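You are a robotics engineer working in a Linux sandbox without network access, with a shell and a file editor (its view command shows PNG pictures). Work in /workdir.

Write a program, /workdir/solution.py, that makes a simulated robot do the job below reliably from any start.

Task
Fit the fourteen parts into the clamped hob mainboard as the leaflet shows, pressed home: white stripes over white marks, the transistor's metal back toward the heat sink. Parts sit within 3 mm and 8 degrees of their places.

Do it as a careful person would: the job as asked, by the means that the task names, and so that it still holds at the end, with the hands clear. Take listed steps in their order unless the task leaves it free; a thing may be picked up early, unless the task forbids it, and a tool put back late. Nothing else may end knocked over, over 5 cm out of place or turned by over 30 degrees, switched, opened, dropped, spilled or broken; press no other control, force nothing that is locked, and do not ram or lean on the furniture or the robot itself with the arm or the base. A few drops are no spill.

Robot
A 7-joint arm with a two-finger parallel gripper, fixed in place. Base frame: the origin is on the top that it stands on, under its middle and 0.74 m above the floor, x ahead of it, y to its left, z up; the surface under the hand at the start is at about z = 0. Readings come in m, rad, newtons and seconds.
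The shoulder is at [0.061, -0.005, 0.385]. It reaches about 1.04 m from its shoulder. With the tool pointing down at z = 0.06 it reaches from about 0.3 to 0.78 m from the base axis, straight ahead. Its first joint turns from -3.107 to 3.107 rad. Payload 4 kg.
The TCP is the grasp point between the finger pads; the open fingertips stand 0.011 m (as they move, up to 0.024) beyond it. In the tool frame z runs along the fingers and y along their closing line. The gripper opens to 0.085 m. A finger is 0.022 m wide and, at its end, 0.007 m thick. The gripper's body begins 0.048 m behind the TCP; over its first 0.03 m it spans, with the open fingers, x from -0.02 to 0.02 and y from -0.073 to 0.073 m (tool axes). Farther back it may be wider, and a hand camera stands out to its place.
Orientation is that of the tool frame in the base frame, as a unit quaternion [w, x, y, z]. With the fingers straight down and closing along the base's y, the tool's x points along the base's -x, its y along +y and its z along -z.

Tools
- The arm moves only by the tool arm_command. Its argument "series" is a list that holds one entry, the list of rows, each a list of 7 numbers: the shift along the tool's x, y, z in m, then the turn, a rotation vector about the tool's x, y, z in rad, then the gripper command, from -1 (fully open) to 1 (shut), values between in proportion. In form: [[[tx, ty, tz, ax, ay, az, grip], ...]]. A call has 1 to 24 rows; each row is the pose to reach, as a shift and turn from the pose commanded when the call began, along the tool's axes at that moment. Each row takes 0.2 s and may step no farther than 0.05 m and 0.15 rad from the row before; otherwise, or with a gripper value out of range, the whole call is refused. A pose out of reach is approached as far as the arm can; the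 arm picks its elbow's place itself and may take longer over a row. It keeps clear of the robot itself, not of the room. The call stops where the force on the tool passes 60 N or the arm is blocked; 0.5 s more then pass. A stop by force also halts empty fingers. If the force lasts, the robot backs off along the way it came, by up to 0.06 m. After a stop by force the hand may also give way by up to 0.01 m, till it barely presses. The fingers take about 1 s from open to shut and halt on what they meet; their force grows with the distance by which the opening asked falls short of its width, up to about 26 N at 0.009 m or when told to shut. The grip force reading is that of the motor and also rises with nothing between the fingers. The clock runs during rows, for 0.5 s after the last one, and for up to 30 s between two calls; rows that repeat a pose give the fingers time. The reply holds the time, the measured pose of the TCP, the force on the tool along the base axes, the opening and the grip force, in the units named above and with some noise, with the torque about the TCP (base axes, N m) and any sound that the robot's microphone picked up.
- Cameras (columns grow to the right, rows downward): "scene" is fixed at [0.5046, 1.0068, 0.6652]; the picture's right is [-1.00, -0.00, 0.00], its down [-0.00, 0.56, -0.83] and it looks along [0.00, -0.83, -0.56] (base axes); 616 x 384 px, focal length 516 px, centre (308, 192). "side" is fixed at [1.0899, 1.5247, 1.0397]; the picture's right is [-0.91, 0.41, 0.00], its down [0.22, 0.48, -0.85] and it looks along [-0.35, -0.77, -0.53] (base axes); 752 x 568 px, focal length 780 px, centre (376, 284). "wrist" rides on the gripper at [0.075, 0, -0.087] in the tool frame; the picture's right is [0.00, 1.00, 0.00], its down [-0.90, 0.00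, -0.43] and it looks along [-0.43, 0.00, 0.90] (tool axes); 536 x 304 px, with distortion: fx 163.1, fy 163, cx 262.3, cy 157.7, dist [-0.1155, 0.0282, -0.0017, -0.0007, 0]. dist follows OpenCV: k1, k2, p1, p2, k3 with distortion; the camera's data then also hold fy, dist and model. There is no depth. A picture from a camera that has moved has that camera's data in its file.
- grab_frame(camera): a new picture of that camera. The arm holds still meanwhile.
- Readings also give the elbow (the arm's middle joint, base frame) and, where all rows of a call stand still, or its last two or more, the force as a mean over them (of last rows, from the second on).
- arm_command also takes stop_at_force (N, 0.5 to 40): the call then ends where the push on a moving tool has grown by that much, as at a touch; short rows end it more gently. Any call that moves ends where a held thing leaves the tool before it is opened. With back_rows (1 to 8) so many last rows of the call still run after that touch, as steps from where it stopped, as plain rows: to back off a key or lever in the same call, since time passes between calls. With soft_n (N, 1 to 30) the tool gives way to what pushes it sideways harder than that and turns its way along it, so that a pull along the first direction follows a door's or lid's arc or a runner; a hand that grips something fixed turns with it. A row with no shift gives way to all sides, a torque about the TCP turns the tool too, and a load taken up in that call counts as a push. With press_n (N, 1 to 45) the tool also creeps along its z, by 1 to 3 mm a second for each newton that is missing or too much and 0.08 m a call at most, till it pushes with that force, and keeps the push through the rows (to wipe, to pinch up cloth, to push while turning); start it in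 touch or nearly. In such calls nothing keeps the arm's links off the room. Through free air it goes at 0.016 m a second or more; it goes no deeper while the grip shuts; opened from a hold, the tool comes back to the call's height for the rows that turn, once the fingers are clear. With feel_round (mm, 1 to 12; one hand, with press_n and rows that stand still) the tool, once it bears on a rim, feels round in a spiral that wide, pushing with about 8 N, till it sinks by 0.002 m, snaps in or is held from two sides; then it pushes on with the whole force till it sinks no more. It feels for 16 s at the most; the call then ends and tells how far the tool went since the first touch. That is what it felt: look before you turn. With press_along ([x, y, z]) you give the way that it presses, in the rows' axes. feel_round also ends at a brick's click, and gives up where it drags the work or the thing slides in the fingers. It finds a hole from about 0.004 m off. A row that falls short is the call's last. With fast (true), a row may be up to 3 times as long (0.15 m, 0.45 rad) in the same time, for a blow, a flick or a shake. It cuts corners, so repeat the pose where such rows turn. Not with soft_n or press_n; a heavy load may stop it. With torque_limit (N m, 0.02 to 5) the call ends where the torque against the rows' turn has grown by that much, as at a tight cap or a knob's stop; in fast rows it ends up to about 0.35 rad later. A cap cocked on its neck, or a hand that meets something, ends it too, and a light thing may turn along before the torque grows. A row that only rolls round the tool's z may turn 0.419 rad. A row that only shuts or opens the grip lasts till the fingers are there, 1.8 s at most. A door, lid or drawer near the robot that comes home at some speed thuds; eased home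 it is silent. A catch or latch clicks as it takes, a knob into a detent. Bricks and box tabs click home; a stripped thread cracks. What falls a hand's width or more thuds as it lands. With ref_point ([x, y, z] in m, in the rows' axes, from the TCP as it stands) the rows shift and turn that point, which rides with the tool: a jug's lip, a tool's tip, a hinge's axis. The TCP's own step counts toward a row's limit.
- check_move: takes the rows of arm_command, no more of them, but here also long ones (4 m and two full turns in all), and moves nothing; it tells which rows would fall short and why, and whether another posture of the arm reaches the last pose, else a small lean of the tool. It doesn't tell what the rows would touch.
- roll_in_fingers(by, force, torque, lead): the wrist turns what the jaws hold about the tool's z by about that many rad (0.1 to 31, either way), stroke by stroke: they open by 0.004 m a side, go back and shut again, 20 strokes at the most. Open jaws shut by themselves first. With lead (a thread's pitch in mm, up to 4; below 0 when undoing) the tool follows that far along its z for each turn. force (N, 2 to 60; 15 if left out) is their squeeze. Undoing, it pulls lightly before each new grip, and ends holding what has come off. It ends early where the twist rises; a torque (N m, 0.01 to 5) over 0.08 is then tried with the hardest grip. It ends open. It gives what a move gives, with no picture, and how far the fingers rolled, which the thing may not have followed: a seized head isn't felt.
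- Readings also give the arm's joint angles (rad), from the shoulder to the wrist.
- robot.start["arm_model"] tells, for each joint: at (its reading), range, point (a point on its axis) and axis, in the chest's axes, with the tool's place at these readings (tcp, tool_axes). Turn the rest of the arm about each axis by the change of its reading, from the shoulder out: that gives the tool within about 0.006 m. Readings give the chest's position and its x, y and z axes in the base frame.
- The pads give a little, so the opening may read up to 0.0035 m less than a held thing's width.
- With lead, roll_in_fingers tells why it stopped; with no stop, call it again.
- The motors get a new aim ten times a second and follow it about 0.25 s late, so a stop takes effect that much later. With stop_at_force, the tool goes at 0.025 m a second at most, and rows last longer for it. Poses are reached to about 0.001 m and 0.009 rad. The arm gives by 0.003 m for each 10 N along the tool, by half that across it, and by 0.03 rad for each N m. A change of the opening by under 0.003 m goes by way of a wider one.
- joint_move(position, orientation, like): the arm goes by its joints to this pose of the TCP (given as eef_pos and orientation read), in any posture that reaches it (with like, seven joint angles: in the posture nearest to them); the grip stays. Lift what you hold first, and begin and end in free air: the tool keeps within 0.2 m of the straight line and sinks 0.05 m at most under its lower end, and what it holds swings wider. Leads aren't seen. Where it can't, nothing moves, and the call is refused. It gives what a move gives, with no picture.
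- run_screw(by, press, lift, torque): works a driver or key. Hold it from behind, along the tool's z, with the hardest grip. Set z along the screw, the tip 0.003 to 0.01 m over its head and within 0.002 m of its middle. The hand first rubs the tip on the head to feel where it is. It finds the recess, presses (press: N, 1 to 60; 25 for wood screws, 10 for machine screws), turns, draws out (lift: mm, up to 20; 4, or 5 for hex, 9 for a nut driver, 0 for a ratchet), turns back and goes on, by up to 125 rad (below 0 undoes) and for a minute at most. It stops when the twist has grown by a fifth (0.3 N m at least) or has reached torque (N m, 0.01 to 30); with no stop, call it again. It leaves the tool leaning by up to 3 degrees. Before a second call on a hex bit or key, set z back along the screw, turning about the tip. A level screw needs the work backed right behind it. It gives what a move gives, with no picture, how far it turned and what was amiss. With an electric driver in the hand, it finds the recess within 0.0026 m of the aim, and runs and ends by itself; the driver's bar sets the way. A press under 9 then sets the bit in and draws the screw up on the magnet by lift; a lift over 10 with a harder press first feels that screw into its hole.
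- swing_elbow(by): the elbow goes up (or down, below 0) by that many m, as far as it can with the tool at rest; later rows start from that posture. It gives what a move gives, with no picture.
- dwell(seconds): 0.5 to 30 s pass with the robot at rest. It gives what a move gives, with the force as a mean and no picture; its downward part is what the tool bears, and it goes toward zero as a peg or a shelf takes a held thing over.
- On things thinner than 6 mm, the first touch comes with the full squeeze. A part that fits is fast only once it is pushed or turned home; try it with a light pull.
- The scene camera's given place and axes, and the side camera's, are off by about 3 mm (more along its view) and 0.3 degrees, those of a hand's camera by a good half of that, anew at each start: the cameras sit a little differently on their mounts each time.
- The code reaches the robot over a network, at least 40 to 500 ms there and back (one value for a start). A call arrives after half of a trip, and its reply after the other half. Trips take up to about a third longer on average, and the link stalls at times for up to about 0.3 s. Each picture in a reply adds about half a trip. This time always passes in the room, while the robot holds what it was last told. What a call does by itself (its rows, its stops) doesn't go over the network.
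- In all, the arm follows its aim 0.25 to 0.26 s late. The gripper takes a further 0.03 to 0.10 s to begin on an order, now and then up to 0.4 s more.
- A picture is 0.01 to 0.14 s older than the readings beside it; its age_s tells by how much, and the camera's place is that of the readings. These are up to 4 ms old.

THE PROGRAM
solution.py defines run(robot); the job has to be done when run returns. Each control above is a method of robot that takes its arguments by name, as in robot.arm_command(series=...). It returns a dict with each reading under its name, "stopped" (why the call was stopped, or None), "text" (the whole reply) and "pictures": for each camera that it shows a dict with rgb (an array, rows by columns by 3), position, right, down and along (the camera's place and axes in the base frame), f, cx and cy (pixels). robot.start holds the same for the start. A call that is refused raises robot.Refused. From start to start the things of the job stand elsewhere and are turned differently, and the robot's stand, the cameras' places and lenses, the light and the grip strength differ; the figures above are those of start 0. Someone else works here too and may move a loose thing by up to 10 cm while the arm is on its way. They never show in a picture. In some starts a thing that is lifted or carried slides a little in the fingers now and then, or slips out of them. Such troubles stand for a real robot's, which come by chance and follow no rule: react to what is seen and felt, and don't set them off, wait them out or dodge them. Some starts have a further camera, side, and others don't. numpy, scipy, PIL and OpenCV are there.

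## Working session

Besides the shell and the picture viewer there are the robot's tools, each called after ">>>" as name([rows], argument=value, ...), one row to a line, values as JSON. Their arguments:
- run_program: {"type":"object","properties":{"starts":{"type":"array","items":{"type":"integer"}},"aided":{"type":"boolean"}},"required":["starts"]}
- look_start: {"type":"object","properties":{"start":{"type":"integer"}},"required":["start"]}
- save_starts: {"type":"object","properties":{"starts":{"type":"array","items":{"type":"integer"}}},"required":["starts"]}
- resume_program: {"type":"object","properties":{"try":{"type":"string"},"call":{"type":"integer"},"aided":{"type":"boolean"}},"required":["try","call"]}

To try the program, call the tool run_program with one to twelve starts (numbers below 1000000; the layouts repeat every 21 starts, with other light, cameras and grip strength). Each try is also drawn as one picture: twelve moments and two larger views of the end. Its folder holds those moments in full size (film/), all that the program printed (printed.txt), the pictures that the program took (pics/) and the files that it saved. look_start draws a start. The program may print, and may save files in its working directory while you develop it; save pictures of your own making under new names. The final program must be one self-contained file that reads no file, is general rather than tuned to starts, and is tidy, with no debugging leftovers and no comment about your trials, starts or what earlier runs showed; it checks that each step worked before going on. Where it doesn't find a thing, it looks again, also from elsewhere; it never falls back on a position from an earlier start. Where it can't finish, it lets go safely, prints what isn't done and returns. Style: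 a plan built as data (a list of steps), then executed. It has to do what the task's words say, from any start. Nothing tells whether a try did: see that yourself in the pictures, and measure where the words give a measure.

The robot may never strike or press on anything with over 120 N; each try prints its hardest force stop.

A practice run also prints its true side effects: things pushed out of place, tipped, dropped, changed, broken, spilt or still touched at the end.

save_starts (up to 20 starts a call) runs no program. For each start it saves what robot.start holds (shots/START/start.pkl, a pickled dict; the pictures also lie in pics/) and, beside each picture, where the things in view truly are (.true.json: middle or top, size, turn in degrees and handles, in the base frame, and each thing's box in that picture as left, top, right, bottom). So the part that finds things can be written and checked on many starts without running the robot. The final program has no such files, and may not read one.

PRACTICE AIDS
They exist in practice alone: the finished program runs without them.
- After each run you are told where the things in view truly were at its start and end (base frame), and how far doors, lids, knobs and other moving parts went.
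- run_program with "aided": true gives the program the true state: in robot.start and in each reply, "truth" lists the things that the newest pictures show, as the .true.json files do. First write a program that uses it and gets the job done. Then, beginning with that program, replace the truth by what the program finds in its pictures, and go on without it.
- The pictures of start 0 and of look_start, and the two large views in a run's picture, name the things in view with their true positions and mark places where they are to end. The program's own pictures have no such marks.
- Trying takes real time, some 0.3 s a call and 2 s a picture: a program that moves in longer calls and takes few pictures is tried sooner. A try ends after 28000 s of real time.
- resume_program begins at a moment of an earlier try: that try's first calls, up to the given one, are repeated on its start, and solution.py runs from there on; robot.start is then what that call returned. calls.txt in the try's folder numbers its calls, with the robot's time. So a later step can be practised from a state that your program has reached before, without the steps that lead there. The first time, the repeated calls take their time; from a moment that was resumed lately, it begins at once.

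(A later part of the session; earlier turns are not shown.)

View /workdir/v/g0.png

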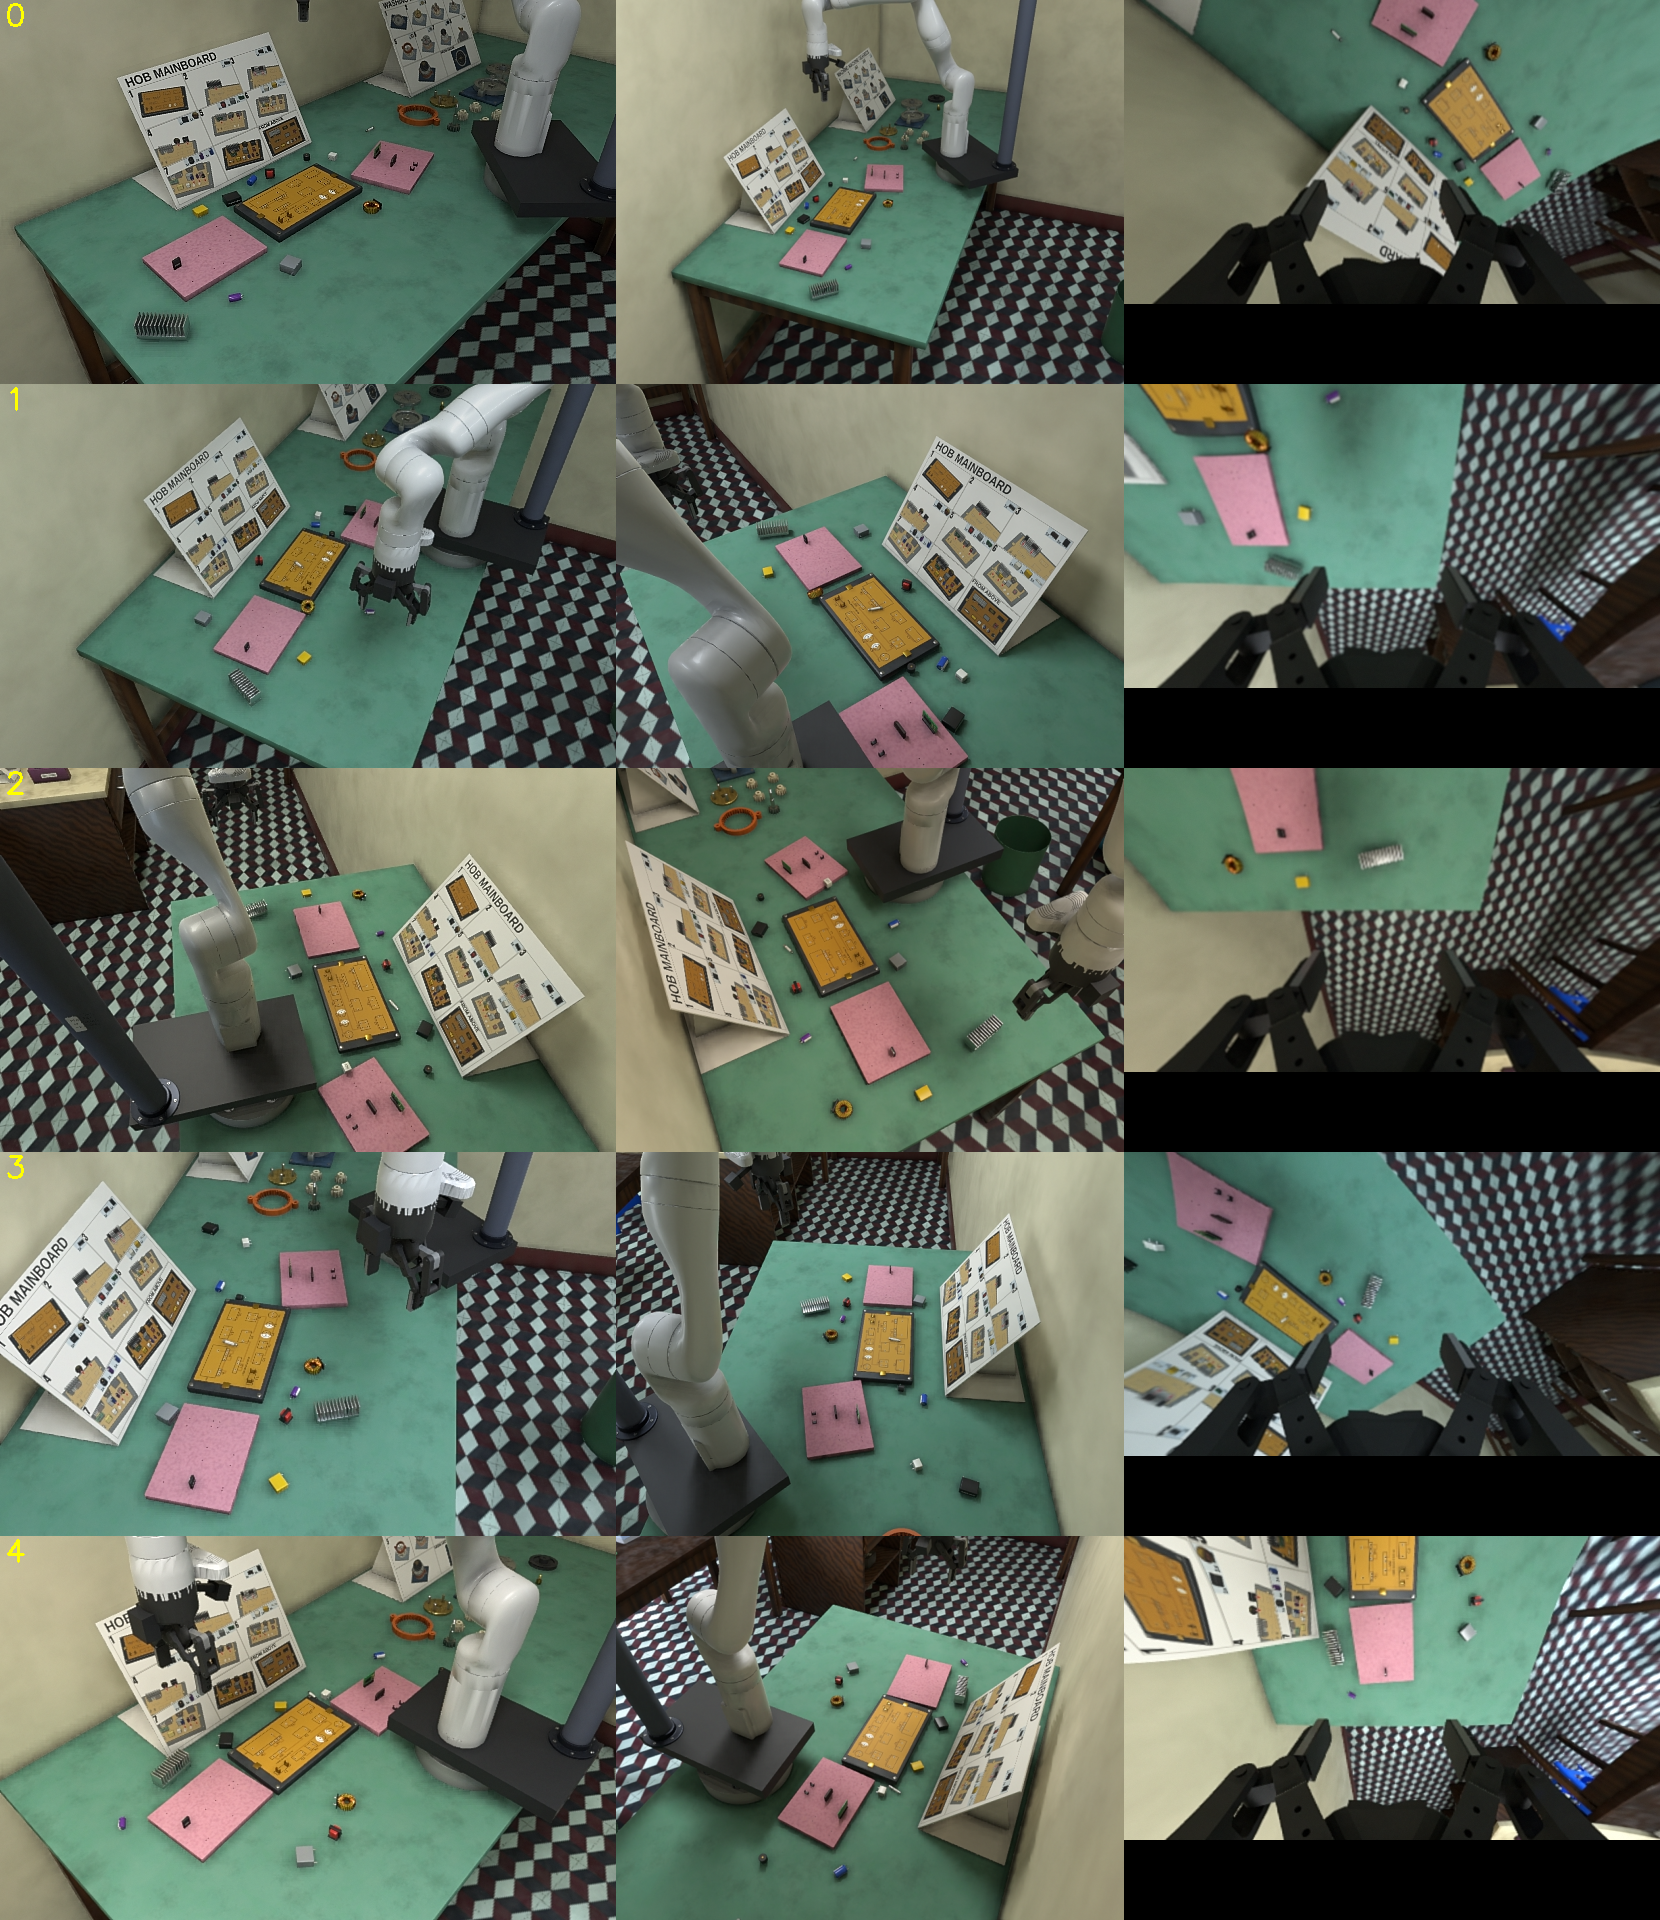

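View /workdir/v/g1.png

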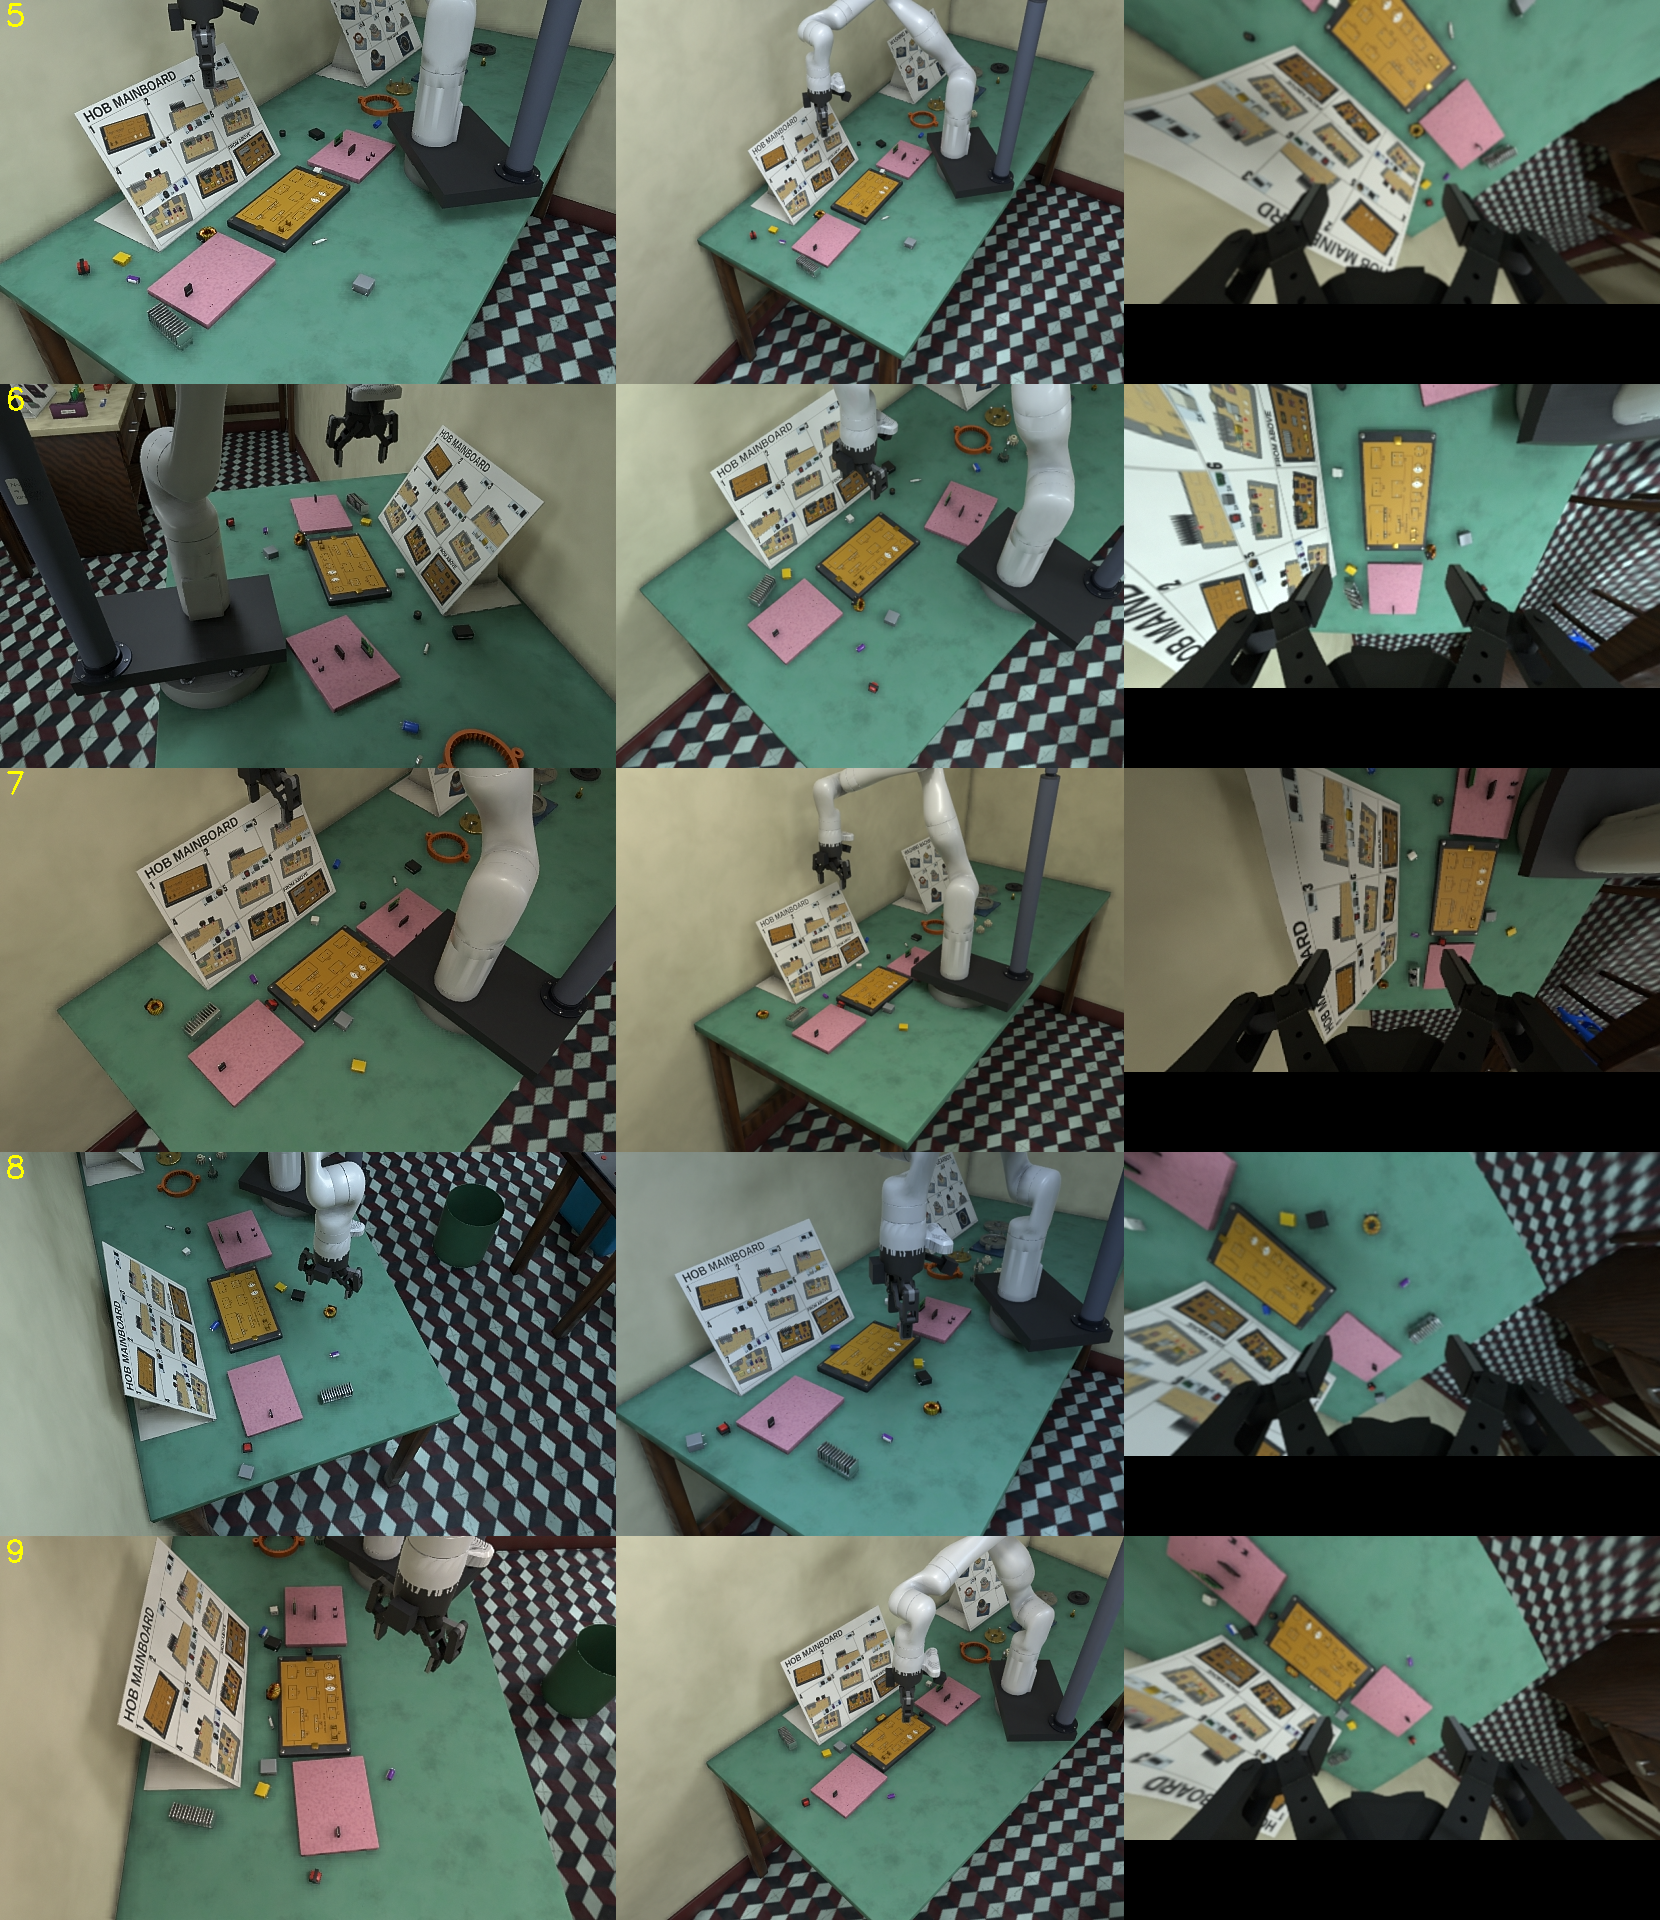

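>>> save_starts(starts=[20,21,22,23,24,25,26,27,28,29,30,31,32,33,34,35,36,37,38,39])

```text
shots/20: start.pkl, pics/000_scene.true.json, pics/000_wrist.true.json, pics/000_side.true.json
shots/21: start.pkl, pics/000_scene.true.json, pics/000_wrist.true.json, pics/000_side.true.json
shots/22: start.pkl, pics/000_scene.true.json, pics/000_wrist.true.json, pics/000_side.true.json
shots/23: start.pkl, pics/000_scene.true.json, pics/000_wrist.true.json, pics/000_side.true.json
shots/24: start.pkl, pics/000_scene.true.json, pics/000_wrist.true.json, pics/000_side.true.json
shots/25: start.pkl, pics/000_scene.true.json, pics/000_wrist.true.json, pics/000_side.true.json
shots/26: start.pkl, pics/000_scene.true.json, pics/000_wrist.true.json, pics/000_side.true.json
shots/27: start.pkl, pics/000_scene.true.json, pics/000_wrist.true.json, pics/000_side.true.json
shots/28: start.pkl, pics/000_scene.true.json, pics/000_wrist.true.json, pics/000_side.true.json
shots/29: start.pkl, pics/000_scene.true.json, pics/000_wrist.true.json, pics/000_side.true.json
shots/30: start.pkl, pics/000_scene.true.json, pics/000_wrist.true.json, pics/000_side.true.json
shots/31: start.pkl, pics/000_scene.true.json, pics/000_wrist.true.json, pics/000_side.true.json
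shots/32: start.pkl, pics/000_scene.true.json, pics/000_wrist.true.json, pics/000_side.true.json
shots/33: start.pkl, pics/000_scene.true.json, pics/000_wrist.true.json, pics/000_side.true.json
shots/34: start.pkl, pics/000_scene.true.json, pics/000_wrist.true.json, pics/000_side.true.json
shots/35: start.pkl, pics/000_scene.true.json, pics/000_wrist.true.json, pics/000_side.true.json
shots/36: start.pkl, pics/000_scene.true.json, pics/000_wrist.true.json, pics/000_side.true.json
shots/37: start.pkl, pics/000_scene.true.json, pics/000_wrist.true.json, pics/000_side.true.json
shots/38: start.pkl, pics/000_scene.true.json, pics/000_wrist.true.json, pics/000_side.true.json
shots/39: start.pkl, pics/000_scene.true.json, pics/000_wrist.true.json, pics/000_side.true.json
```

```bash
cd /workdir; cat > tab.py <<'E'
import pickle,cv2,json,numpy as np
def truth(i):
    th={}
    import glob
    for f in glob.glob(f'shots/{i}/pics/000_*.true.json'):
        for t in json.load(open(f))['things']: th[t['name']]=t
    return th
if __name__=='__main__':
    T=[truth(i) for i in range(40)]
    names=sorted(T[0])
    for n in names:
        print(n,T[0][n]['size'])
        print('   ',' | '.join(f"{i}:{T[i][n]['tilt']},{T[i][n]['foot_top_z'][0]*1000:.0f}-{T[i][n]['foot_top_z'][1]*1000:.0f}" if n in T[i] else f'{i}:-' for i in range(21)))
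    for i in range(21,25):
        print(i,[(T[i][n]['centre'],T[i-21][n]['centre']) for n in ['heat sink','buzzer']])
    for i in range(21):
        s=pickle.load(open(f'shots/{i}/start.pkl','rb'))
        print(i,s['chest position'],[(T[i][n]['centre'],T[i][n]['yaw']) for n in ['power transistor','leaflet'] if n in T[i]], 'r range',np.round([min(np.hypot(*t['centre'][:2]) for n,t in T[i].items()),max(np.hypot(*t['centre'][:2]) for n,t in T[i].items())],2))
    print(set(len(pickle.load(open(f'shots/{i}/start.pkl','rb'))['pictures']) for i in range(40)))
E
python3 tab.py
```

```text
black film capacitor [0.036, 0.017, 0.034]
    0:90,0-17 | 1:90,0-17 | 2:90,0-17 | 3:90,0-17 | 4:90,0-17 | 5:90,0-17 | 6:90,0-17 | 7:90,0-17 | 8:90,0-17 | 9:90,0-17 | 10:39,-5-32 | 11:90,0-17 | 12:90,0-17 | 13:90,0-17 | 14:90,0-17 | 15:90,0-17 | 16:90,0-17 | 17:90,0-17 | 18:90,0-17 | 19:90,0-17 | 20:90,0-17
blue can capacitor [0.015, 0.015, 0.031]
    0:90,0-15 | 1:90,0-15 | 2:90,0-15 | 3:90,0-15 | 4:90,0-15 | 5:90,0-15 | 6:90,0-15 | 7:90,0-15 | 8:90,0-15 | 9:90,0-15 | 10:90,0-15 | 11:90,0-15 | 12:90,0-15 | 13:90,0-15 | 14:90,0-15 | 15:90,0-15 | 16:90,0-15 | 17:90,0-15 | 18:90,0-15 | 19:90,-3-18 | 20:90,0-15
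buzzer [0.016, 0.016, 0.02]
    0:0,0-20 | 1:0,0-20 | 2:0,0-20 | 3:90,0-16 | 4:0,0-20 | 5:0,0-20 | 6:0,0-20 | 7:0,0-20 | 8:0,0-20 | 9:0,0-20 | 10:0,0-20 | 11:0,0-20 | 12:0,0-20 | 13:90,-3-19 | 14:0,0-20 | 15:0,0-20 | 16:0,0-20 | 17:0,0-20 | 18:0,0-20 | 19:0,0-20 | 20:0,0-20
ceramic fuse [0.032, 0.006, 0.006]
    0:0,0-6 | 1:0,20-26 | 2:120,-1-7 | 3:0,20-26 | 4:30,-1-7 | 5:0,0-6 | 6:0,0-6 | 7:0,0-6 | 8:0,0-6 | 9:0,0-6 | 10:0,0-6 | 11:0,20-26 | 12:0,0-6 | 13:0,20-26 | 14:0,14-20 | 15:0,0-6 | 16:0,14-20 | 17:0,0-6 | 18:0,0-6 | 19:0,20-26 | 20:0,0-6
control card [0.04, 0.006, 0.034]
    0:0,8-42 | 1:0,8-42 | 2:0,8-42 | 3:0,8-42 | 4:0,8-42 | 5:0,8-42 | 6:0,8-42 | 7:0,8-42 | 8:0,8-42 | 9:0,8-42 | 10:0,8-42 | 11:0,8-42 | 12:0,8-42 | 13:0,8-42 | 14:0,8-42 | 15:0,8-42 | 16:0,8-42 | 17:0,8-42 | 18:0,8-42 | 19:0,8-42 | 20:0,8-42
grey film capacitor [0.032, 0.019, 0.036]
    0:90,0-19 | 1:90,0-19 | 2:90,0-19 | 3:90,0-19 | 4:90,0-19 | 5:90,0-19 | 6:90,0-19 | 7:90,0-19 | 8:90,0-19 | 9:90,0-19 | 10:64,-3-30 | 11:48,-4-34 | 12:90,0-19 | 13:90,0-19 | 14:90,0-19 | 15:90,0-19 | 16:90,0-19 | 17:90,0-19 | 18:90,0-19 | 19:90,0-19 | 20:90,0-19
heat sink [0.08, 0.028, 0.038]
    0:0,0-38 | 1:0,0-38 | 2:0,0-38 | 3:0,0-38 | 4:0,0-38 | 5:0,0-38 | 6:0,0-38 | 7:90,0-28 | 8:0,0-38 | 9:0,0-38 | 10:9,-2-48 | 11:90,0-28 | 12:0,0-38 | 13:0,0-38 | 14:0,0-38 | 15:0,0-38 | 16:0,0-38 | 17:0,0-38 | 18:0,0-38 | 19:0,0-38 | 20:0,0-38
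leaflet [0.42, 0.193, 0.265]
    0:0,0-265 | 1:- | 2:- | 3:- | 4:0,0-265 | 5:0,0-265 | 6:0,0-265 | 7:0,0-265 | 8:- | 9:- | 10:0,0-265 | 11:0,0-265 | 12:0,0-265 | 13:0,0-265 | 14:- | 15:- | 16:0,0-265 | 17:0,0-265 | 18:0,0-265 | 19:0,0-265 | 20:0,0-265
pink parts block [0.19, 0.146, 0.024]
    0:0,0-25 | 1:0,0-14 | 2:0,0-14 | 3:0,0-14 | 4:0,0-14 | 5:0,0-14 | 6:0,0-14 | 7:- | 8:0,0-14 | 9:0,0-14 | 10:0,0-25 | 11:0,0-25 | 12:0,0-14 | 13:0,0-14 | 14:0,0-14 | 15:0,0-14 | 16:0,0-14 | 17:0,0-25 | 18:0,0-25 | 19:0,0-14 | 20:0,0-25
power transistor [0.016, 0.005, 0.027]
    0:0,8-35 | 1:0,8-35 | 2:0,8-35 | 3:0,8-35 | 4:0,8-35 | 5:0,8-35 | 6:0,8-35 | 7:0,8-35 | 8:0,8-35 | 9:0,8-35 | 10:0,8-35 | 11:0,8-35 | 12:0,8-35 | 13:0,8-35 | 14:0,8-35 | 15:0,8-35 | 16:0,8-35 | 17:0,8-35 | 18:0,8-35 | 19:0,8-35 | 20:0,8-35
purple can capacitor [0.012, 0.012, 0.027]
    0:90,0-12 | 1:90,0-12 | 2:90,0-12 | 3:90,0-12 | 4:90,0-12 | 5:90,0-12 | 6:90,0-12 | 7:90,0-12 | 8:90,0-12 | 9:90,0-12 | 10:90,0-12 | 11:90,0-12 | 12:90,0-12 | 13:90,0-12 | 14:90,0-12 | 15:90,0-12 | 16:90,0-12 | 17:90,0-12 | 18:90,0-12 | 19:90,0-12 | 20:90,0-12
rectifier module [0.03, 0.005, 0.026]
    0:0,8-34 | 1:0,8-34 | 2:0,8-34 | 3:0,8-34 | 4:0,8-34 | 5:0,8-34 | 6:0,8-34 | 7:0,8-34 | 8:0,8-34 | 9:0,8-34 | 10:0,8-34 | 11:0,8-34 | 12:0,8-34 | 13:0,8-34 | 14:0,8-34 | 15:0,8-34 | 16:0,8-34 | 17:0,8-34 | 18:0,8-34 | 19:0,8-34 | 20:0,8-34
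ring choke [0.033, 0.016, 0.042]
    0:90,0-16 | 1:49,-4-36 | 2:90,0-16 | 3:90,0-16 | 4:90,0-16 | 5:90,0-16 | 6:148,0-45 | 7:90,0-16 | 8:90,0-16 | 9:38,-5-38 | 10:90,0-16 | 11:90,0-16 | 12:90,0-16 | 13:90,0-16 | 14:90,0-16 | 15:90,0-16 | 16:90,0-16 | 17:90,0-16 | 18:90,0-16 | 19:90,0-16 | 20:90,0-16
small transformer [0.021, 0.019, 0.027]
    0:0,0-27 | 1:0,0-27 | 2:0,0-27 | 3:0,0-27 | 4:0,0-27 | 5:0,0-27 | 6:0,0-27 | 7:44,-3-33 | 8:90,0-19 | 9:0,0-27 | 10:0,0-27 | 11:0,0-27 | 12:0,0-27 | 13:0,0-27 | 14:0,0-27 | 15:0,0-27 | 16:0,0-27 | 17:0,0-27 | 18:0,0-27 | 19:90,0-21 | 20:0,0-27
white relay [0.019, 0.016, 0.022]
    0:90,0-16 | 1:90,0-16 | 2:0,9-31 | 3:90,0-16 | 4:90,0-16 | 5:90,0-16 | 6:90,0-16 | 7:90,0-16 | 8:90,0-16 | 9:90,0-16 | 10:90,0-16 | 11:90,0-16 | 12:90,0-16 | 13:90,0-16 | 14:90,0-16 | 15:90,0-16 | 16:90,0-16 | 17:90,0-16 | 18:90,0-16 | 19:90,0-16 | 20:90,0-16
yellow film capacitor [0.027, 0.013, 0.028]
    0:90,0-13 | 1:90,0-13 | 2:90,0-13 | 3:90,0-13 | 4:90,0-13 | 5:90,0-13 | 6:90,0-13 | 7:90,0-13 | 8:90,0-13 | 9:90,0-13 | 10:90,0-13 | 11:90,0-13 | 12:90,0-13 | 13:90,0-13 | 14:90,0-13 | 15:90,0-27 | 16:90,0-13 | 17:90,0-13 | 18:90,0-13 | 19:90,0-13 | 20:90,0-13
21 [([0.75, 0.443, 0.019], [0.75, 0.443, 0.019]), ([0.525, -0.108, 0.01], [0.525, -0.108, 0.01])]
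22 [([0.689, -0.277, 0.019], [0.689, -0.277, 0.019]), ([0.14, -0.321, 0.01], [0.14, -0.321, 0.01])]
23 [([0.495, -0.086, 0.019], [0.495, -0.086, 0.019]), ([-0.083, -0.384, 0.01], [-0.083, -0.384, 0.01])]
24 [([0.476, 0.311, 0.019], [0.476, 0.311, 0.019]), ([0.469, -0.064, 0.008], [0.469, -0.064, 0.008])]
0 [-0.0001, 0.0001, 0.3848] [([0.759, 0.297, 0.022], -135.0), ([0.728, -0.115, 0.133], -134.0)] r range [0.32 0.87]
1 [0.0, -0.0, 0.3849] [([0.597, -0.327, 0.022], 180.0)] r range [0.23 0.74]
2 [0.0002, 0.0001, 0.385] [([0.447, -0.277, 0.022], 180.0)] r range [0.18 0.65]
3 [-0.0, 0.0, 0.3847] [([0.759, 0.297, 0.022], -135.0)] r range [0.3  0.82]
4 [-0.0001, 0.0001, 0.3849] [([0.525, -0.275, 0.022], -176.0), ([0.23, -0.538, 0.133], 180.0)] r range [0.23 0.71]
5 [-0.0001, 0.0001, 0.3849] [([0.618, 0.297, 0.022], -135.0), ([0.602, -0.056, 0.133], -133.0)] r range [0.24 0.83]
6 [-0.0001, 0.0, 0.3848] [([0.556, -0.332, 0.022], 179.0), ([0.23, -0.588, 0.133], 180.0)] r range [0.24 0.67]
7 [-0.0002, -0.0, 0.3848] [([0.497, -0.227, 0.022], 180.0), ([0.191, -0.497, 0.133], -180.0)] r range [0.21 0.68]
8 [-0.0001, 0.0, 0.3848] [([0.722, 0.29, 0.022], -135.0)] r range [0.27 0.92]
9 [-0.0001, -0.0, 0.3848] [([0.653, 0.372, 0.022], -132.0)] r range [0.28 0.84]
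10 [-0.0001, -0.0001, 0.3847] [([0.794, 0.301, 0.022], -119.0), ([0.776, -0.063, 0.133], -134.0)] r range [0.29 0.85]
11 [-0.0001, -0.0, 0.3848] [([0.306, 0.657, 0.022], -88.0), ([0.597, 0.356, 0.133], -91.0)] r range [0.23 0.81]
12 [-0.0002, -0.0001, 0.3848] [([0.597, -0.327, 0.022], 180.0), ([0.304, -0.595, 0.133], -179.0)] r range [0.29 0.77]
13 [-0.0001, -0.0, 0.3849] [([0.689, 0.226, 0.022], -135.0), ([0.641, -0.205, 0.133], -135.0)] r range [0.23 0.79]
14 [-0.0, -0.0, 0.3847] [([0.476, -0.288, 0.022], 176.0)] r range [0.23 0.65]
15 [-0.0001, -0.0002, 0.3849] [([0.447, -0.327, 0.022], -180.0)] r range [0.27 0.67]
16 [-0.0, 0.0001, 0.3849] [([0.644, 0.389, 0.022], -131.0), ([0.598, -0.009, 0.133], -134.0)] r range [0.24 0.78]
17 [-0.0, -0.0, 0.3847] [([0.397, -0.327, 0.022], 180.0), ([0.08, -0.588, 0.133], 180.0)] r range [0.23 0.63]
18 [-0.0001, 0.0001, 0.3849] [([0.585, -0.186, 0.022], -154.0), ([0.287, -0.541, 0.133], -179.0)] r range [0.22 0.72]
19 [0.0001, 0.0001, 0.3847] [([0.296, 0.688, 0.022], -86.0), ([0.545, 0.382, 0.133], -90.0)] r range [0.26 0.84]
20 [-0.0003, 0.0001, 0.3849] [([0.638, 0.337, 0.022], -139.0), ([0.643, -0.112, 0.133], -137.0)] r range [0.27 0.81]
{3}
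```

```bash
cd /workdir; mkdir -p dev; cat > dev/base.py <<'E'
import numpy as np, cv2, pickle, json, time
from scipy.spatial.transform import Rotation as Rot

def quat_R(q):
    return Rot.from_quat([q[1], q[2], q[3], q[0]]).as_matrix()
def R_quat(R):
    q = Rot.from_matrix(R).as_quat()
    return [float(q[3]), float(q[0]), float(q[1]), float(q[2])]
def rv(v):
    return Rot.from_rotvec(v).as_matrix()
def Rz(a): return rv([0,0,a])
def Ry(a): return rv([0,a,0])
def Rx(a): return rv([a,0,0])
DOWN = np.diag([-1., 1., -1.])
CAM_P = np.array([0.075, 0, -0.087])
CAM_R = np.array([[0, 1, 0], [-0.9026, 0, -0.4304], [-0.4304, 0, 0.9026]]).T

class Arm:
    def __init__(s, robot):
        s.r = robot; s.last = robot.start
        s.p = np.array(robot.start['eef_pos']); s.R = quat_R(robot.start['orientation']); s.g = -1.0
        s.n = 0; s.log = []
    def meas(s):
        return np.array(s.last['eef_pos']), quat_R(s.last['orientation'])
    def sync(s):
        s.p, s.R = s.meas()
    def rows(s, poses, **kw):
        rows = []
        for p, R, g in poses:
            rows.append([*map(float, s.R.T @ (p - s.p)), *map(float, Rot.from_matrix(s.R.T @ R).as_rotvec()), float(g)])
        s.last = s.r.arm_command(series=[rows], **kw)
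        s.p, s.R, s.g = poses[-1]
        if s.last['stopped'] or 'press_n' in kw or 'soft_n' in kw: s.sync()
        return s.last
    def move(s, p, R=None, g=None, step=0.04, astep=0.13, hold=0, **kw):
        p = np.array(p, float); R = s.R if R is None else R; g = s.g if g is None else g
        w = Rot.from_matrix(s.R.T @ R).as_rotvec()
        n = max(1, int(np.ceil(max(np.linalg.norm(p - s.p) / step, np.linalg.norm(w) / astep))))
        poses = [(s.p + (p - s.p) * k / n, s.R @ rv(w * k / n), g) for k in range(1, n + 1)]
        poses += [poses[-1]] * hold
        for i in range(0, len(poses), 24):
            r = s.rows(poses[i:i + 24], **kw)
            if r['stopped']:
                print('STOP', r['stopped']); break
        return r
    def jump(s, p, R, **kw):
        s.last = s.r.joint_move(position=[float(v) for v in p], orientation=R_quat(R), **kw)
        s.sync(); return s.last
    def snap(s, cam='wrist', tag=''):
        r = s.r.grab_frame(camera=cam)
        d = {k: v for k, v in r.items() if k != 'pictures'}
        d['pic'] = r['pictures'][cam]; d['tag'] = tag; d['last'] = {k: v for k, v in s.last.items() if k != 'pictures'}
        s.log.append(d)
        return d
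    def save(s):
        pickle.dump(s.log, open('log.pkl', 'wb'))

def look_pose(target, dirn, dist, right):
    a = np.array(dirn, float); a /= np.linalg.norm(a)
    r = np.array(right, float); r = r - a * (r @ a); r /= np.linalg.norm(r)
    C = np.stack([r, np.cross(a, r), a], 1)
    R = C @ CAM_R.T
    return np.array(target) - a * dist - R @ CAM_P, R
E
cat > dev/e1.py <<'E'
def run(robot):
    A = Arm(robot)
    print(json.dumps(robot.start.get('truth')))
    t0=time.time()
    # board from above
    c = np.array([0.555, 0.07, 0.02])
    u = np.array([np.cos(np.radians(-135)), np.sin(np.radians(-135)), 0]); v = np.array([-u[1], u[0], 0])
    # tool x toward robot side
    R0 = DOWN.copy()
    R0 = Rz(np.radians(-45)) @ DOWN
    r = A.move(c + [0, 0, 0.25], R0); print(r['text']); print(r.keys(), r['pictures'].keys(), time.time()-t0)
    d = A.snap(); print(d['text']); print(d.keys(), time.time()-t0)
    for du, dv, h in [(0,0,0.2),(0,0,0.16), (-0.06, 0, 0.125), (0, 0, 0.125), (0.06, 0, 0.125)]:
        p, R = look_pose(c + du * u + dv * v, [0,0,-1.], h+0.02, -u)
        r = A.move(p, R); print(r['text']); A.snap()
    for du, dv in [(-0.08,-0.04),(0,-0.04),(0.08,-0.04),(0.08,0.03),(0,0.03),(-0.08,0.03)]:
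        r = A.move(c + du*u+dv*v + [0,0,0.035], R0); A.snap()
    A.move(c+[0,0,0.15], R0)
    # leaflet
    L = np.array([0.728,-0.115,0.133]) - v*0.03
    n = v*np.cos(0.45) + np.array([0,0,-1])*np.sin(0.45)
    up = v*np.sin(0.45) + np.array([0,0,1])*np.cos(0.45)
    for dd, dz in [(0.28,0)]:
        p, R = look_pose(L+up*dz, n, dd, u)
        print(p, R)
        p, R = look_pose(L+up*dz, n, dd, -u)
        print(p, R)
    print(time.time()-t0)
    A.save()
E
cat dev/base.py dev/e1.py > solution.py
```

```text
(no output)
```

>>> run_program(starts=[0], aided=true)

```text
start 0: the program ran to its end; ended at 29 s after 25 calls; force stops 0; side effects: none; picture: runs/003_start0/film.png
truly, at the start (base frame, m): heat sink middle [0.75, 0.443, 0.019], turned -2.0 degrees; power transistor middle [0.759, 0.297, 0.022], turned -135.0 degrees; rectifier module middle [0.315, -0.071, 0.021], turned -117.0 degrees; ring choke middle [0.38, 0.096, 0.008], turned 129.0 degrees; black film capacitor middle [0.691, 0.064, 0.009], turned -149.0 degrees; control card middle [0.35, -0.112, 0.025], turned -117.0 degrees; grey film capacitor middle [0.552, 0.288, 0.01], turned 153.0 degrees; small transformer middle [0.611, -0.029, 0.014], turned -173.0 degrees; ceramic fuse middle [0.352, -0.276, 0.003], turned 44.0 degrees; yellow film capacitor middle [0.75, 0.113, 0.007], turned 43.0 degrees; white relay middle [0.461, -0.117, 0.008], turned -28.0 degrees; blue can capacitor middle [0.654, -0.007, 0.007], turned 160.0 degrees; purple can capacitor middle [0.642, 0.364, 0.006], turned 105.0 degrees; buzzer middle [0.525, -0.108, 0.01], turned 159.0 degrees; leaflet middle [0.728, -0.115, 0.133], turned -134.0 degrees; pink parts block middle [0.313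, -0.076, 0.012], turned -117.0 degrees
truly, at the end (base frame, m): heat sink middle [0.75, 0.443, 0.019], turned -2.0 degrees; power transistor middle [0.759, 0.297, 0.022], turned -135.0 degrees; rectifier module middle [0.315, -0.071, 0.021], turned -117.0 degrees; ring choke middle [0.38, 0.096, 0.008], turned 129.0 degrees; black film capacitor middle [0.691, 0.064, 0.009], turned -149.0 degrees; control card middle [0.35, -0.112, 0.025], turned -117.0 degrees; grey film capacitor middle [0.552, 0.288, 0.01], turned 153.0 degrees; small transformer middle [0.611, -0.029, 0.014], turned -173.0 degrees; yellow film capacitor middle [0.75, 0.113, 0.007], turned 43.0 degrees; white relay middle [0.461, -0.117, 0.008], turned -28.0 degrees; blue can capacitor middle [0.654, -0.007, 0.007], turned 160.0 degrees; purple can capacitor middle [0.642, 0.364, 0.006], turned 105.0 degrees; buzzer middle [0.525, -0.108, 0.01], turned 159.0 degrees; pink parts block middle [0.313, -0.076, 0.012], turned -117.0 degrees; leaflet middle [0.728, -0.115, 0.133], turned -134.0 degrees
ts end (1 is at the shoulder); short by 0.023 m and 0.07 rad)
joints allow a turn about the tool's z of: [0.0, -6.283]
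chest position: [-0.0001, 0.0001, 0.3848]
chest axes: [[1.0, 0.0, 0.0], [0.0, 1.0, 0.0], [0.0, 0.0, 1.0]]
time: 8.2
eef_pos: [0.5679, 0.0541, 0.2206]
orientation: [-0.017, 0.379, 0.925, 0.009]
force: [0.6, -0.2, -0.2]
wrist_torque: [0.04, -0.03, 0.02]
width: 0.0853
grasp_force: 0.1
joint angles: [0.728, 1.468, 1.941, 1.55, -1.47, 1.979, -3.058]
elbow: [0.383, 0.266, 0.4228]
joints allow a turn about the tool's z of: [0.0, -6.283]
chest position: [-0.0001, 0.0001, 0.3848]
chest axes: [[1.0, 0.0, 0.0], [0.0, 1.0, 0.0], [0.0, 0.0, 1.0]]
time: 9.9
eef_pos: [0.5692, 0.055, 0.2193]
orientation: [-0.015, 0.379, 0.925, 0.008]
force: [0.0, -0.4, -0.6]
wrist_torque: [0.01, 0.01, 0.01]
width: 0.0853
grasp_force: 0.2
joint angles: [0.71, 1.525, 2.018, 1.55, -1.531, 2.053, -3.06]
elbow: [0.385, 0.2622, 0.3975]
out of reach, approached as far as the arm can: row 1 (row 1: joint 6, 7 at its end (1 is at the shoulder); short by 0.032 m and 0.0 rad)
joints allow a turn about the tool's z of: [0.0, -6.109]
chest position: [-0.0001, 0.0001, 0.3848]
chest axes: [[1.0, 0.0, 0.0], [0.0, 1.0, 0.0], [0.0, 0.0, 1.0]]
time: 11.8
eef_pos: [0.5279, 0.0128, 0.2189]
orientation: [-0.014, 0.378, 0.926, 0.012]
force: [0.5, 1.5, 1.1]
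wrist_torque: [0.0, 0.0, 0.02]
width: 0.0853
grasp_force: 0.0
joint angles: [0.728, 1.398, 1.873, 1.719, -1.347, 1.873, -2.871]
elbow: [0.3806, 0.2615, 0.4518]
joints allow a turn about the tool's z of: [0.175, -6.283]
chest position: [-0.0001, 0.0001, 0.3848]
chest axes: [[1.0, 0.0, 0.0], [0.0, 1.0, 0.0], [0.0, 0.0, 1.0]]
time: 13.7
eef_pos: [0.4876, -0.0312, 0.2196]
orientation: [-0.014, 0.379, 0.925, 0.01]
force: [-0.7, 0.2, -0.5]
wrist_torque: [0.02, 0.01, -0.01]
width: 0.0853
grasp_force: 0.1
joint angles: [0.7, 1.283, 1.784, 1.852, -1.227, 1.721, -2.714]
elbow: [0.3809, 0.2498, 0.5013]
joints allow a turn about the tool's z of: [0.349, -6.283]
chest position: [-0.0001, 0.0001, 0.3848]
chest axes: [[1.0, 0.0, 0.0], [0.0, 1.0, 0.0], [0.0, 0.0, 1.0]]
[0.58975507 0.02324493 0.17935477] [[ 3.56909195e-03 -7.07106781e-01  7.07073350e-01]
 [-3.56909195e-03 -7.07106781e-01 -7.07073350e-01]
 [ 9.99952720e-01  5.10264633e-18 -5.04745824e-03]]
[0.608363   0.004637   0.23383218] [[-5.51650999e-01  7.07106781e-01  4.42319608e-01]
 [ 5.51650999e-01  7.07106781e-01 -4.42319608e-01]
 [-6.25534389e-01 -5.10264633e-18 -7.80152324e-01]]
22.44965672492981
```

```bash
cd /workdir; ls -R runs/003_start0 | head -100; head -c 7000 runs/003_start0/printed.txt | tail -c 3800; cat runs/003_start0/calls.txt | head -20
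```

```text
runs/003_start0:
calls.txt
film
film.png
log.pkl
pics
printed.txt
solution.py

runs/003_start0/film:
00_0s.png
01_6s.png
02_6s.png
03_12s.png
04_12s.png
05_18s.png
06_18s.png
07_23s.png
08_23s.png
09_29s.png
10_29s.png
11_29s.png

runs/003_start0/pics:
000_scene.json
000_scene.png
000_side.json
000_side.png
000_wrist.json
000_wrist.png
002_wrist.json
002_wrist.png
005_wrist.json
005_wrist.png
007_wrist.json
007_wrist.png
009_wrist.json
009_wrist.png
012_wrist.json
012_wrist.png
014_wrist.json
014_wrist.png
016_wrist.json
016_wrist.png
019_wrist.json
019_wrist.png
021_wrist.json
021_wrist.png
024_wrist.json
024_wrist.png
026_wrist.json
026_wrist.png
028_wrist.json
028_wrist.png
}, {"name": "pink parts block", "centre": [0.313, -0.076, 0.012], "size": [0.19, 0.146, 0.024], "yaw": -117.0, "tilt": 0, "foot_top_z": [0.0, 0.025]}]
time: 4.9
eef_pos: [0.555, 0.0678, 0.2696]
orientation: [0.001, 0.378, 0.926, 0.001]
force: [-0.8, 0.8, -0.9]
wrist_torque: [-0.03, 0.01, 0.03]
width: 0.0853
grasp_force: 0.0
joint angles: [0.771, 1.428, 2.054, 1.559, -1.417, 2.051, -3.06]
elbow: [0.368, 0.2812, 0.4373]
joints allow a turn about the tool's z of: [0.0, -6.283]
chest position: [-0.0001, 0.0001, 0.3848]
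chest axes: [[1.0, 0.0, 0.0], [0.0, 1.0, 0.0], [0.0, 0.0, 1.0]]
dict_keys(['stopped', 'text', 'time', 'eef_pos', 'orientation', 'force', 'wrist_torque', 'width', 'grasp_force', 'joint angles', 'elbow', "joints allow a turn about the tool's z of", 'chest position', 'chest axes', 'truth', 'pictures']) dict_keys([]) 1.9411704540252686
taken
dict_keys(['stopped', 'text', 'taken', 'truth', 'pic', 'tag', 'last']) 3.1215286254882812
time: 6.5
eef_pos: [0.5561, 0.0661, 0.258]
orientation: [-0.016, 0.379, 0.925, 0.009]
force: [-0.5, 0.2, 0.6]
wrist_torque: [0.0, 0.02, -0.02]
width: 0.0853
grasp_force: 0.1
joint angles: [0.749, 1.431, 2.016, 1.543, -1.429, 2.054, -3.058]
elbow: [0.3753, 0.2739, 0.4382]
out of reach, approached as far as the arm can: row 1 (row 1: joint 6, 7 at its end (1 is at the shoulder); short by 0.023 m and 0.07 rad)
joints allow a turn about the tool's z of: [0.0, -6.283]
chest position: [-0.0001, 0.0001, 0.3848]
chest axes: [[1.0, 0.0, 0.0], [0.0, 1.0, 0.0], [0.0, 0.0, 1.0]]
time: 8.2
eef_pos: [0.5679, 0.0541, 0.2206]
orientation: [-0.017, 0.379, 0.925, 0.009]
force: [0.6, -0.2, -0.2]
wrist_torque: [0.04, -0.03, 0.02]
width: 0.0853
grasp_force: 0.1
joint angles: [0.728, 1.468, 1.941, 1.55, -1.47, 1.979, -3.058]
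elbow: [0.383, 0.266, 0.4228]
joints allow a turn about the tool's z of: [0.0, -6.283]
chest position: [-0.0001, 0.0001, 0.3848]
chest axes: [[1.0, 0.0, 0.0], [0.0, 1.0, 0.0], [0.0, 0.0, 1.0]]
time: 9.9
eef_pos: [0.5692, 0.055, 0.2193]
orientation: [-0.015, 0.379, 0.925, 0.008]
force: [0.0, -0.4, -0.6]
wrist_torque: [0.01, 0.01, 0.01]
width: 0.0853
grasp_force: 0.2
joint angles: [0.71, 1.525, 2.018, 1.55, -1.531, 2.053, -3.06]
elbow: [0.385, 0.2622, 0.3975]
out of reach, approached as far as the arm can: row 1 (row 1: joint 6, 7 at its end (1 is at the shoulder); short by 0.032 m and 0.0 rad)
joints allow a turn about the tool's z of: [0.0, -6.109]
chest position: [-0.0001, 0.0001, 0.3848]
chest axes: [[1.0, 0.0, 0.0], [0.0, 1.0, 0.0], [0.0, 0.0, 1.0]]
time: 11.8
eef_pos: [0.5279, 0.0128, 0.2189]
orientation: [-0.014, 0.378, 0.926, 0.012]
force: [0.5, 1.5, 1.1]
wrist_torque: [0.0, 0.0, 0.02]
width: 0.0853
grasp_force: 0.0
joint angles: [0.728, 1.398, 1.873, 1.719, -1.347, 1.873, -2.871]
elbow: [0.3806, 0.2615, 0.4518]
joints allow a turn about the tool's z of: [0.175, -6.283]
chest position: [-0.0001, 0.0001, 0.3848]
chest axes: [[1.0, 0.0, 0.0], [0.0, 1.0, 0.0], [0.0, 0.0, 1.0]]
time: 13.7
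eef_pos: [0.4876, -0.0312, 0.2196]
orientation: [-0.014, 0.379, 0.925, 0.01]
force: [-0.7, 0.2, -0.5]
wrist_torque: [0.02, 0.01, -0.01]
width: 0.0853
grasp_force: 0.1
joint angles: [0.7, 1.283, 1.784, 1.852, -1.227, 1.721, -2.714]
elbow: [0.3809, 0.2498, 0.5013]
joints allow a turn about the tool's z of: [0.349, -6.283]
chest position: [-0.0001, 0.0001, 0.3848]
chest axes: [[1.0, 0.0, 0.0], [0.0, 1.0, 0.0], [0.0, 0.0, 1.0]]
[0.58975507 0.02324493 0.17935477] [[ 3.56909195e-03 -7.07106781e-01  7.07073350e-01]
 [-3.56909195e-03 -7.07106781e-01 -7.07073350e-01]
 [ 9.99952720e-01  5.10264633e-18 -5.04745824e-03]]
[0.608363   0.004637   0.23383218] [[-5.51650999e-01  7.07106781e-01  4.42319608e-01]
 [ 5.51650999e-01  7.07106781e-01 -4.42319608e-01]
 [-6.25534389e-01 -5.10264633e-18 -7.80152324e-01]]
22.44965672492981
1 4.9 s arm_command
2 5.2 s grab_frame
3 6.5 s arm_command
4 6.8 s grab_frame
5 8.2 s arm_command
6 8.6 s grab_frame
7 9.9 s arm_command
8 10.4 s grab_frame
9 11.8 s arm_command
10 12.2 s grab_frame
11 13.7 s arm_command
12 14.0 s grab_frame
13 16.8 s arm_command
14 17.2 s grab_frame
15 18.8 s arm_command
16 19.2 s grab_frame
17 20.8 s arm_command
18 21.2 s grab_frame
19 22.7 s arm_command
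20 23.0 s grab_frame
```

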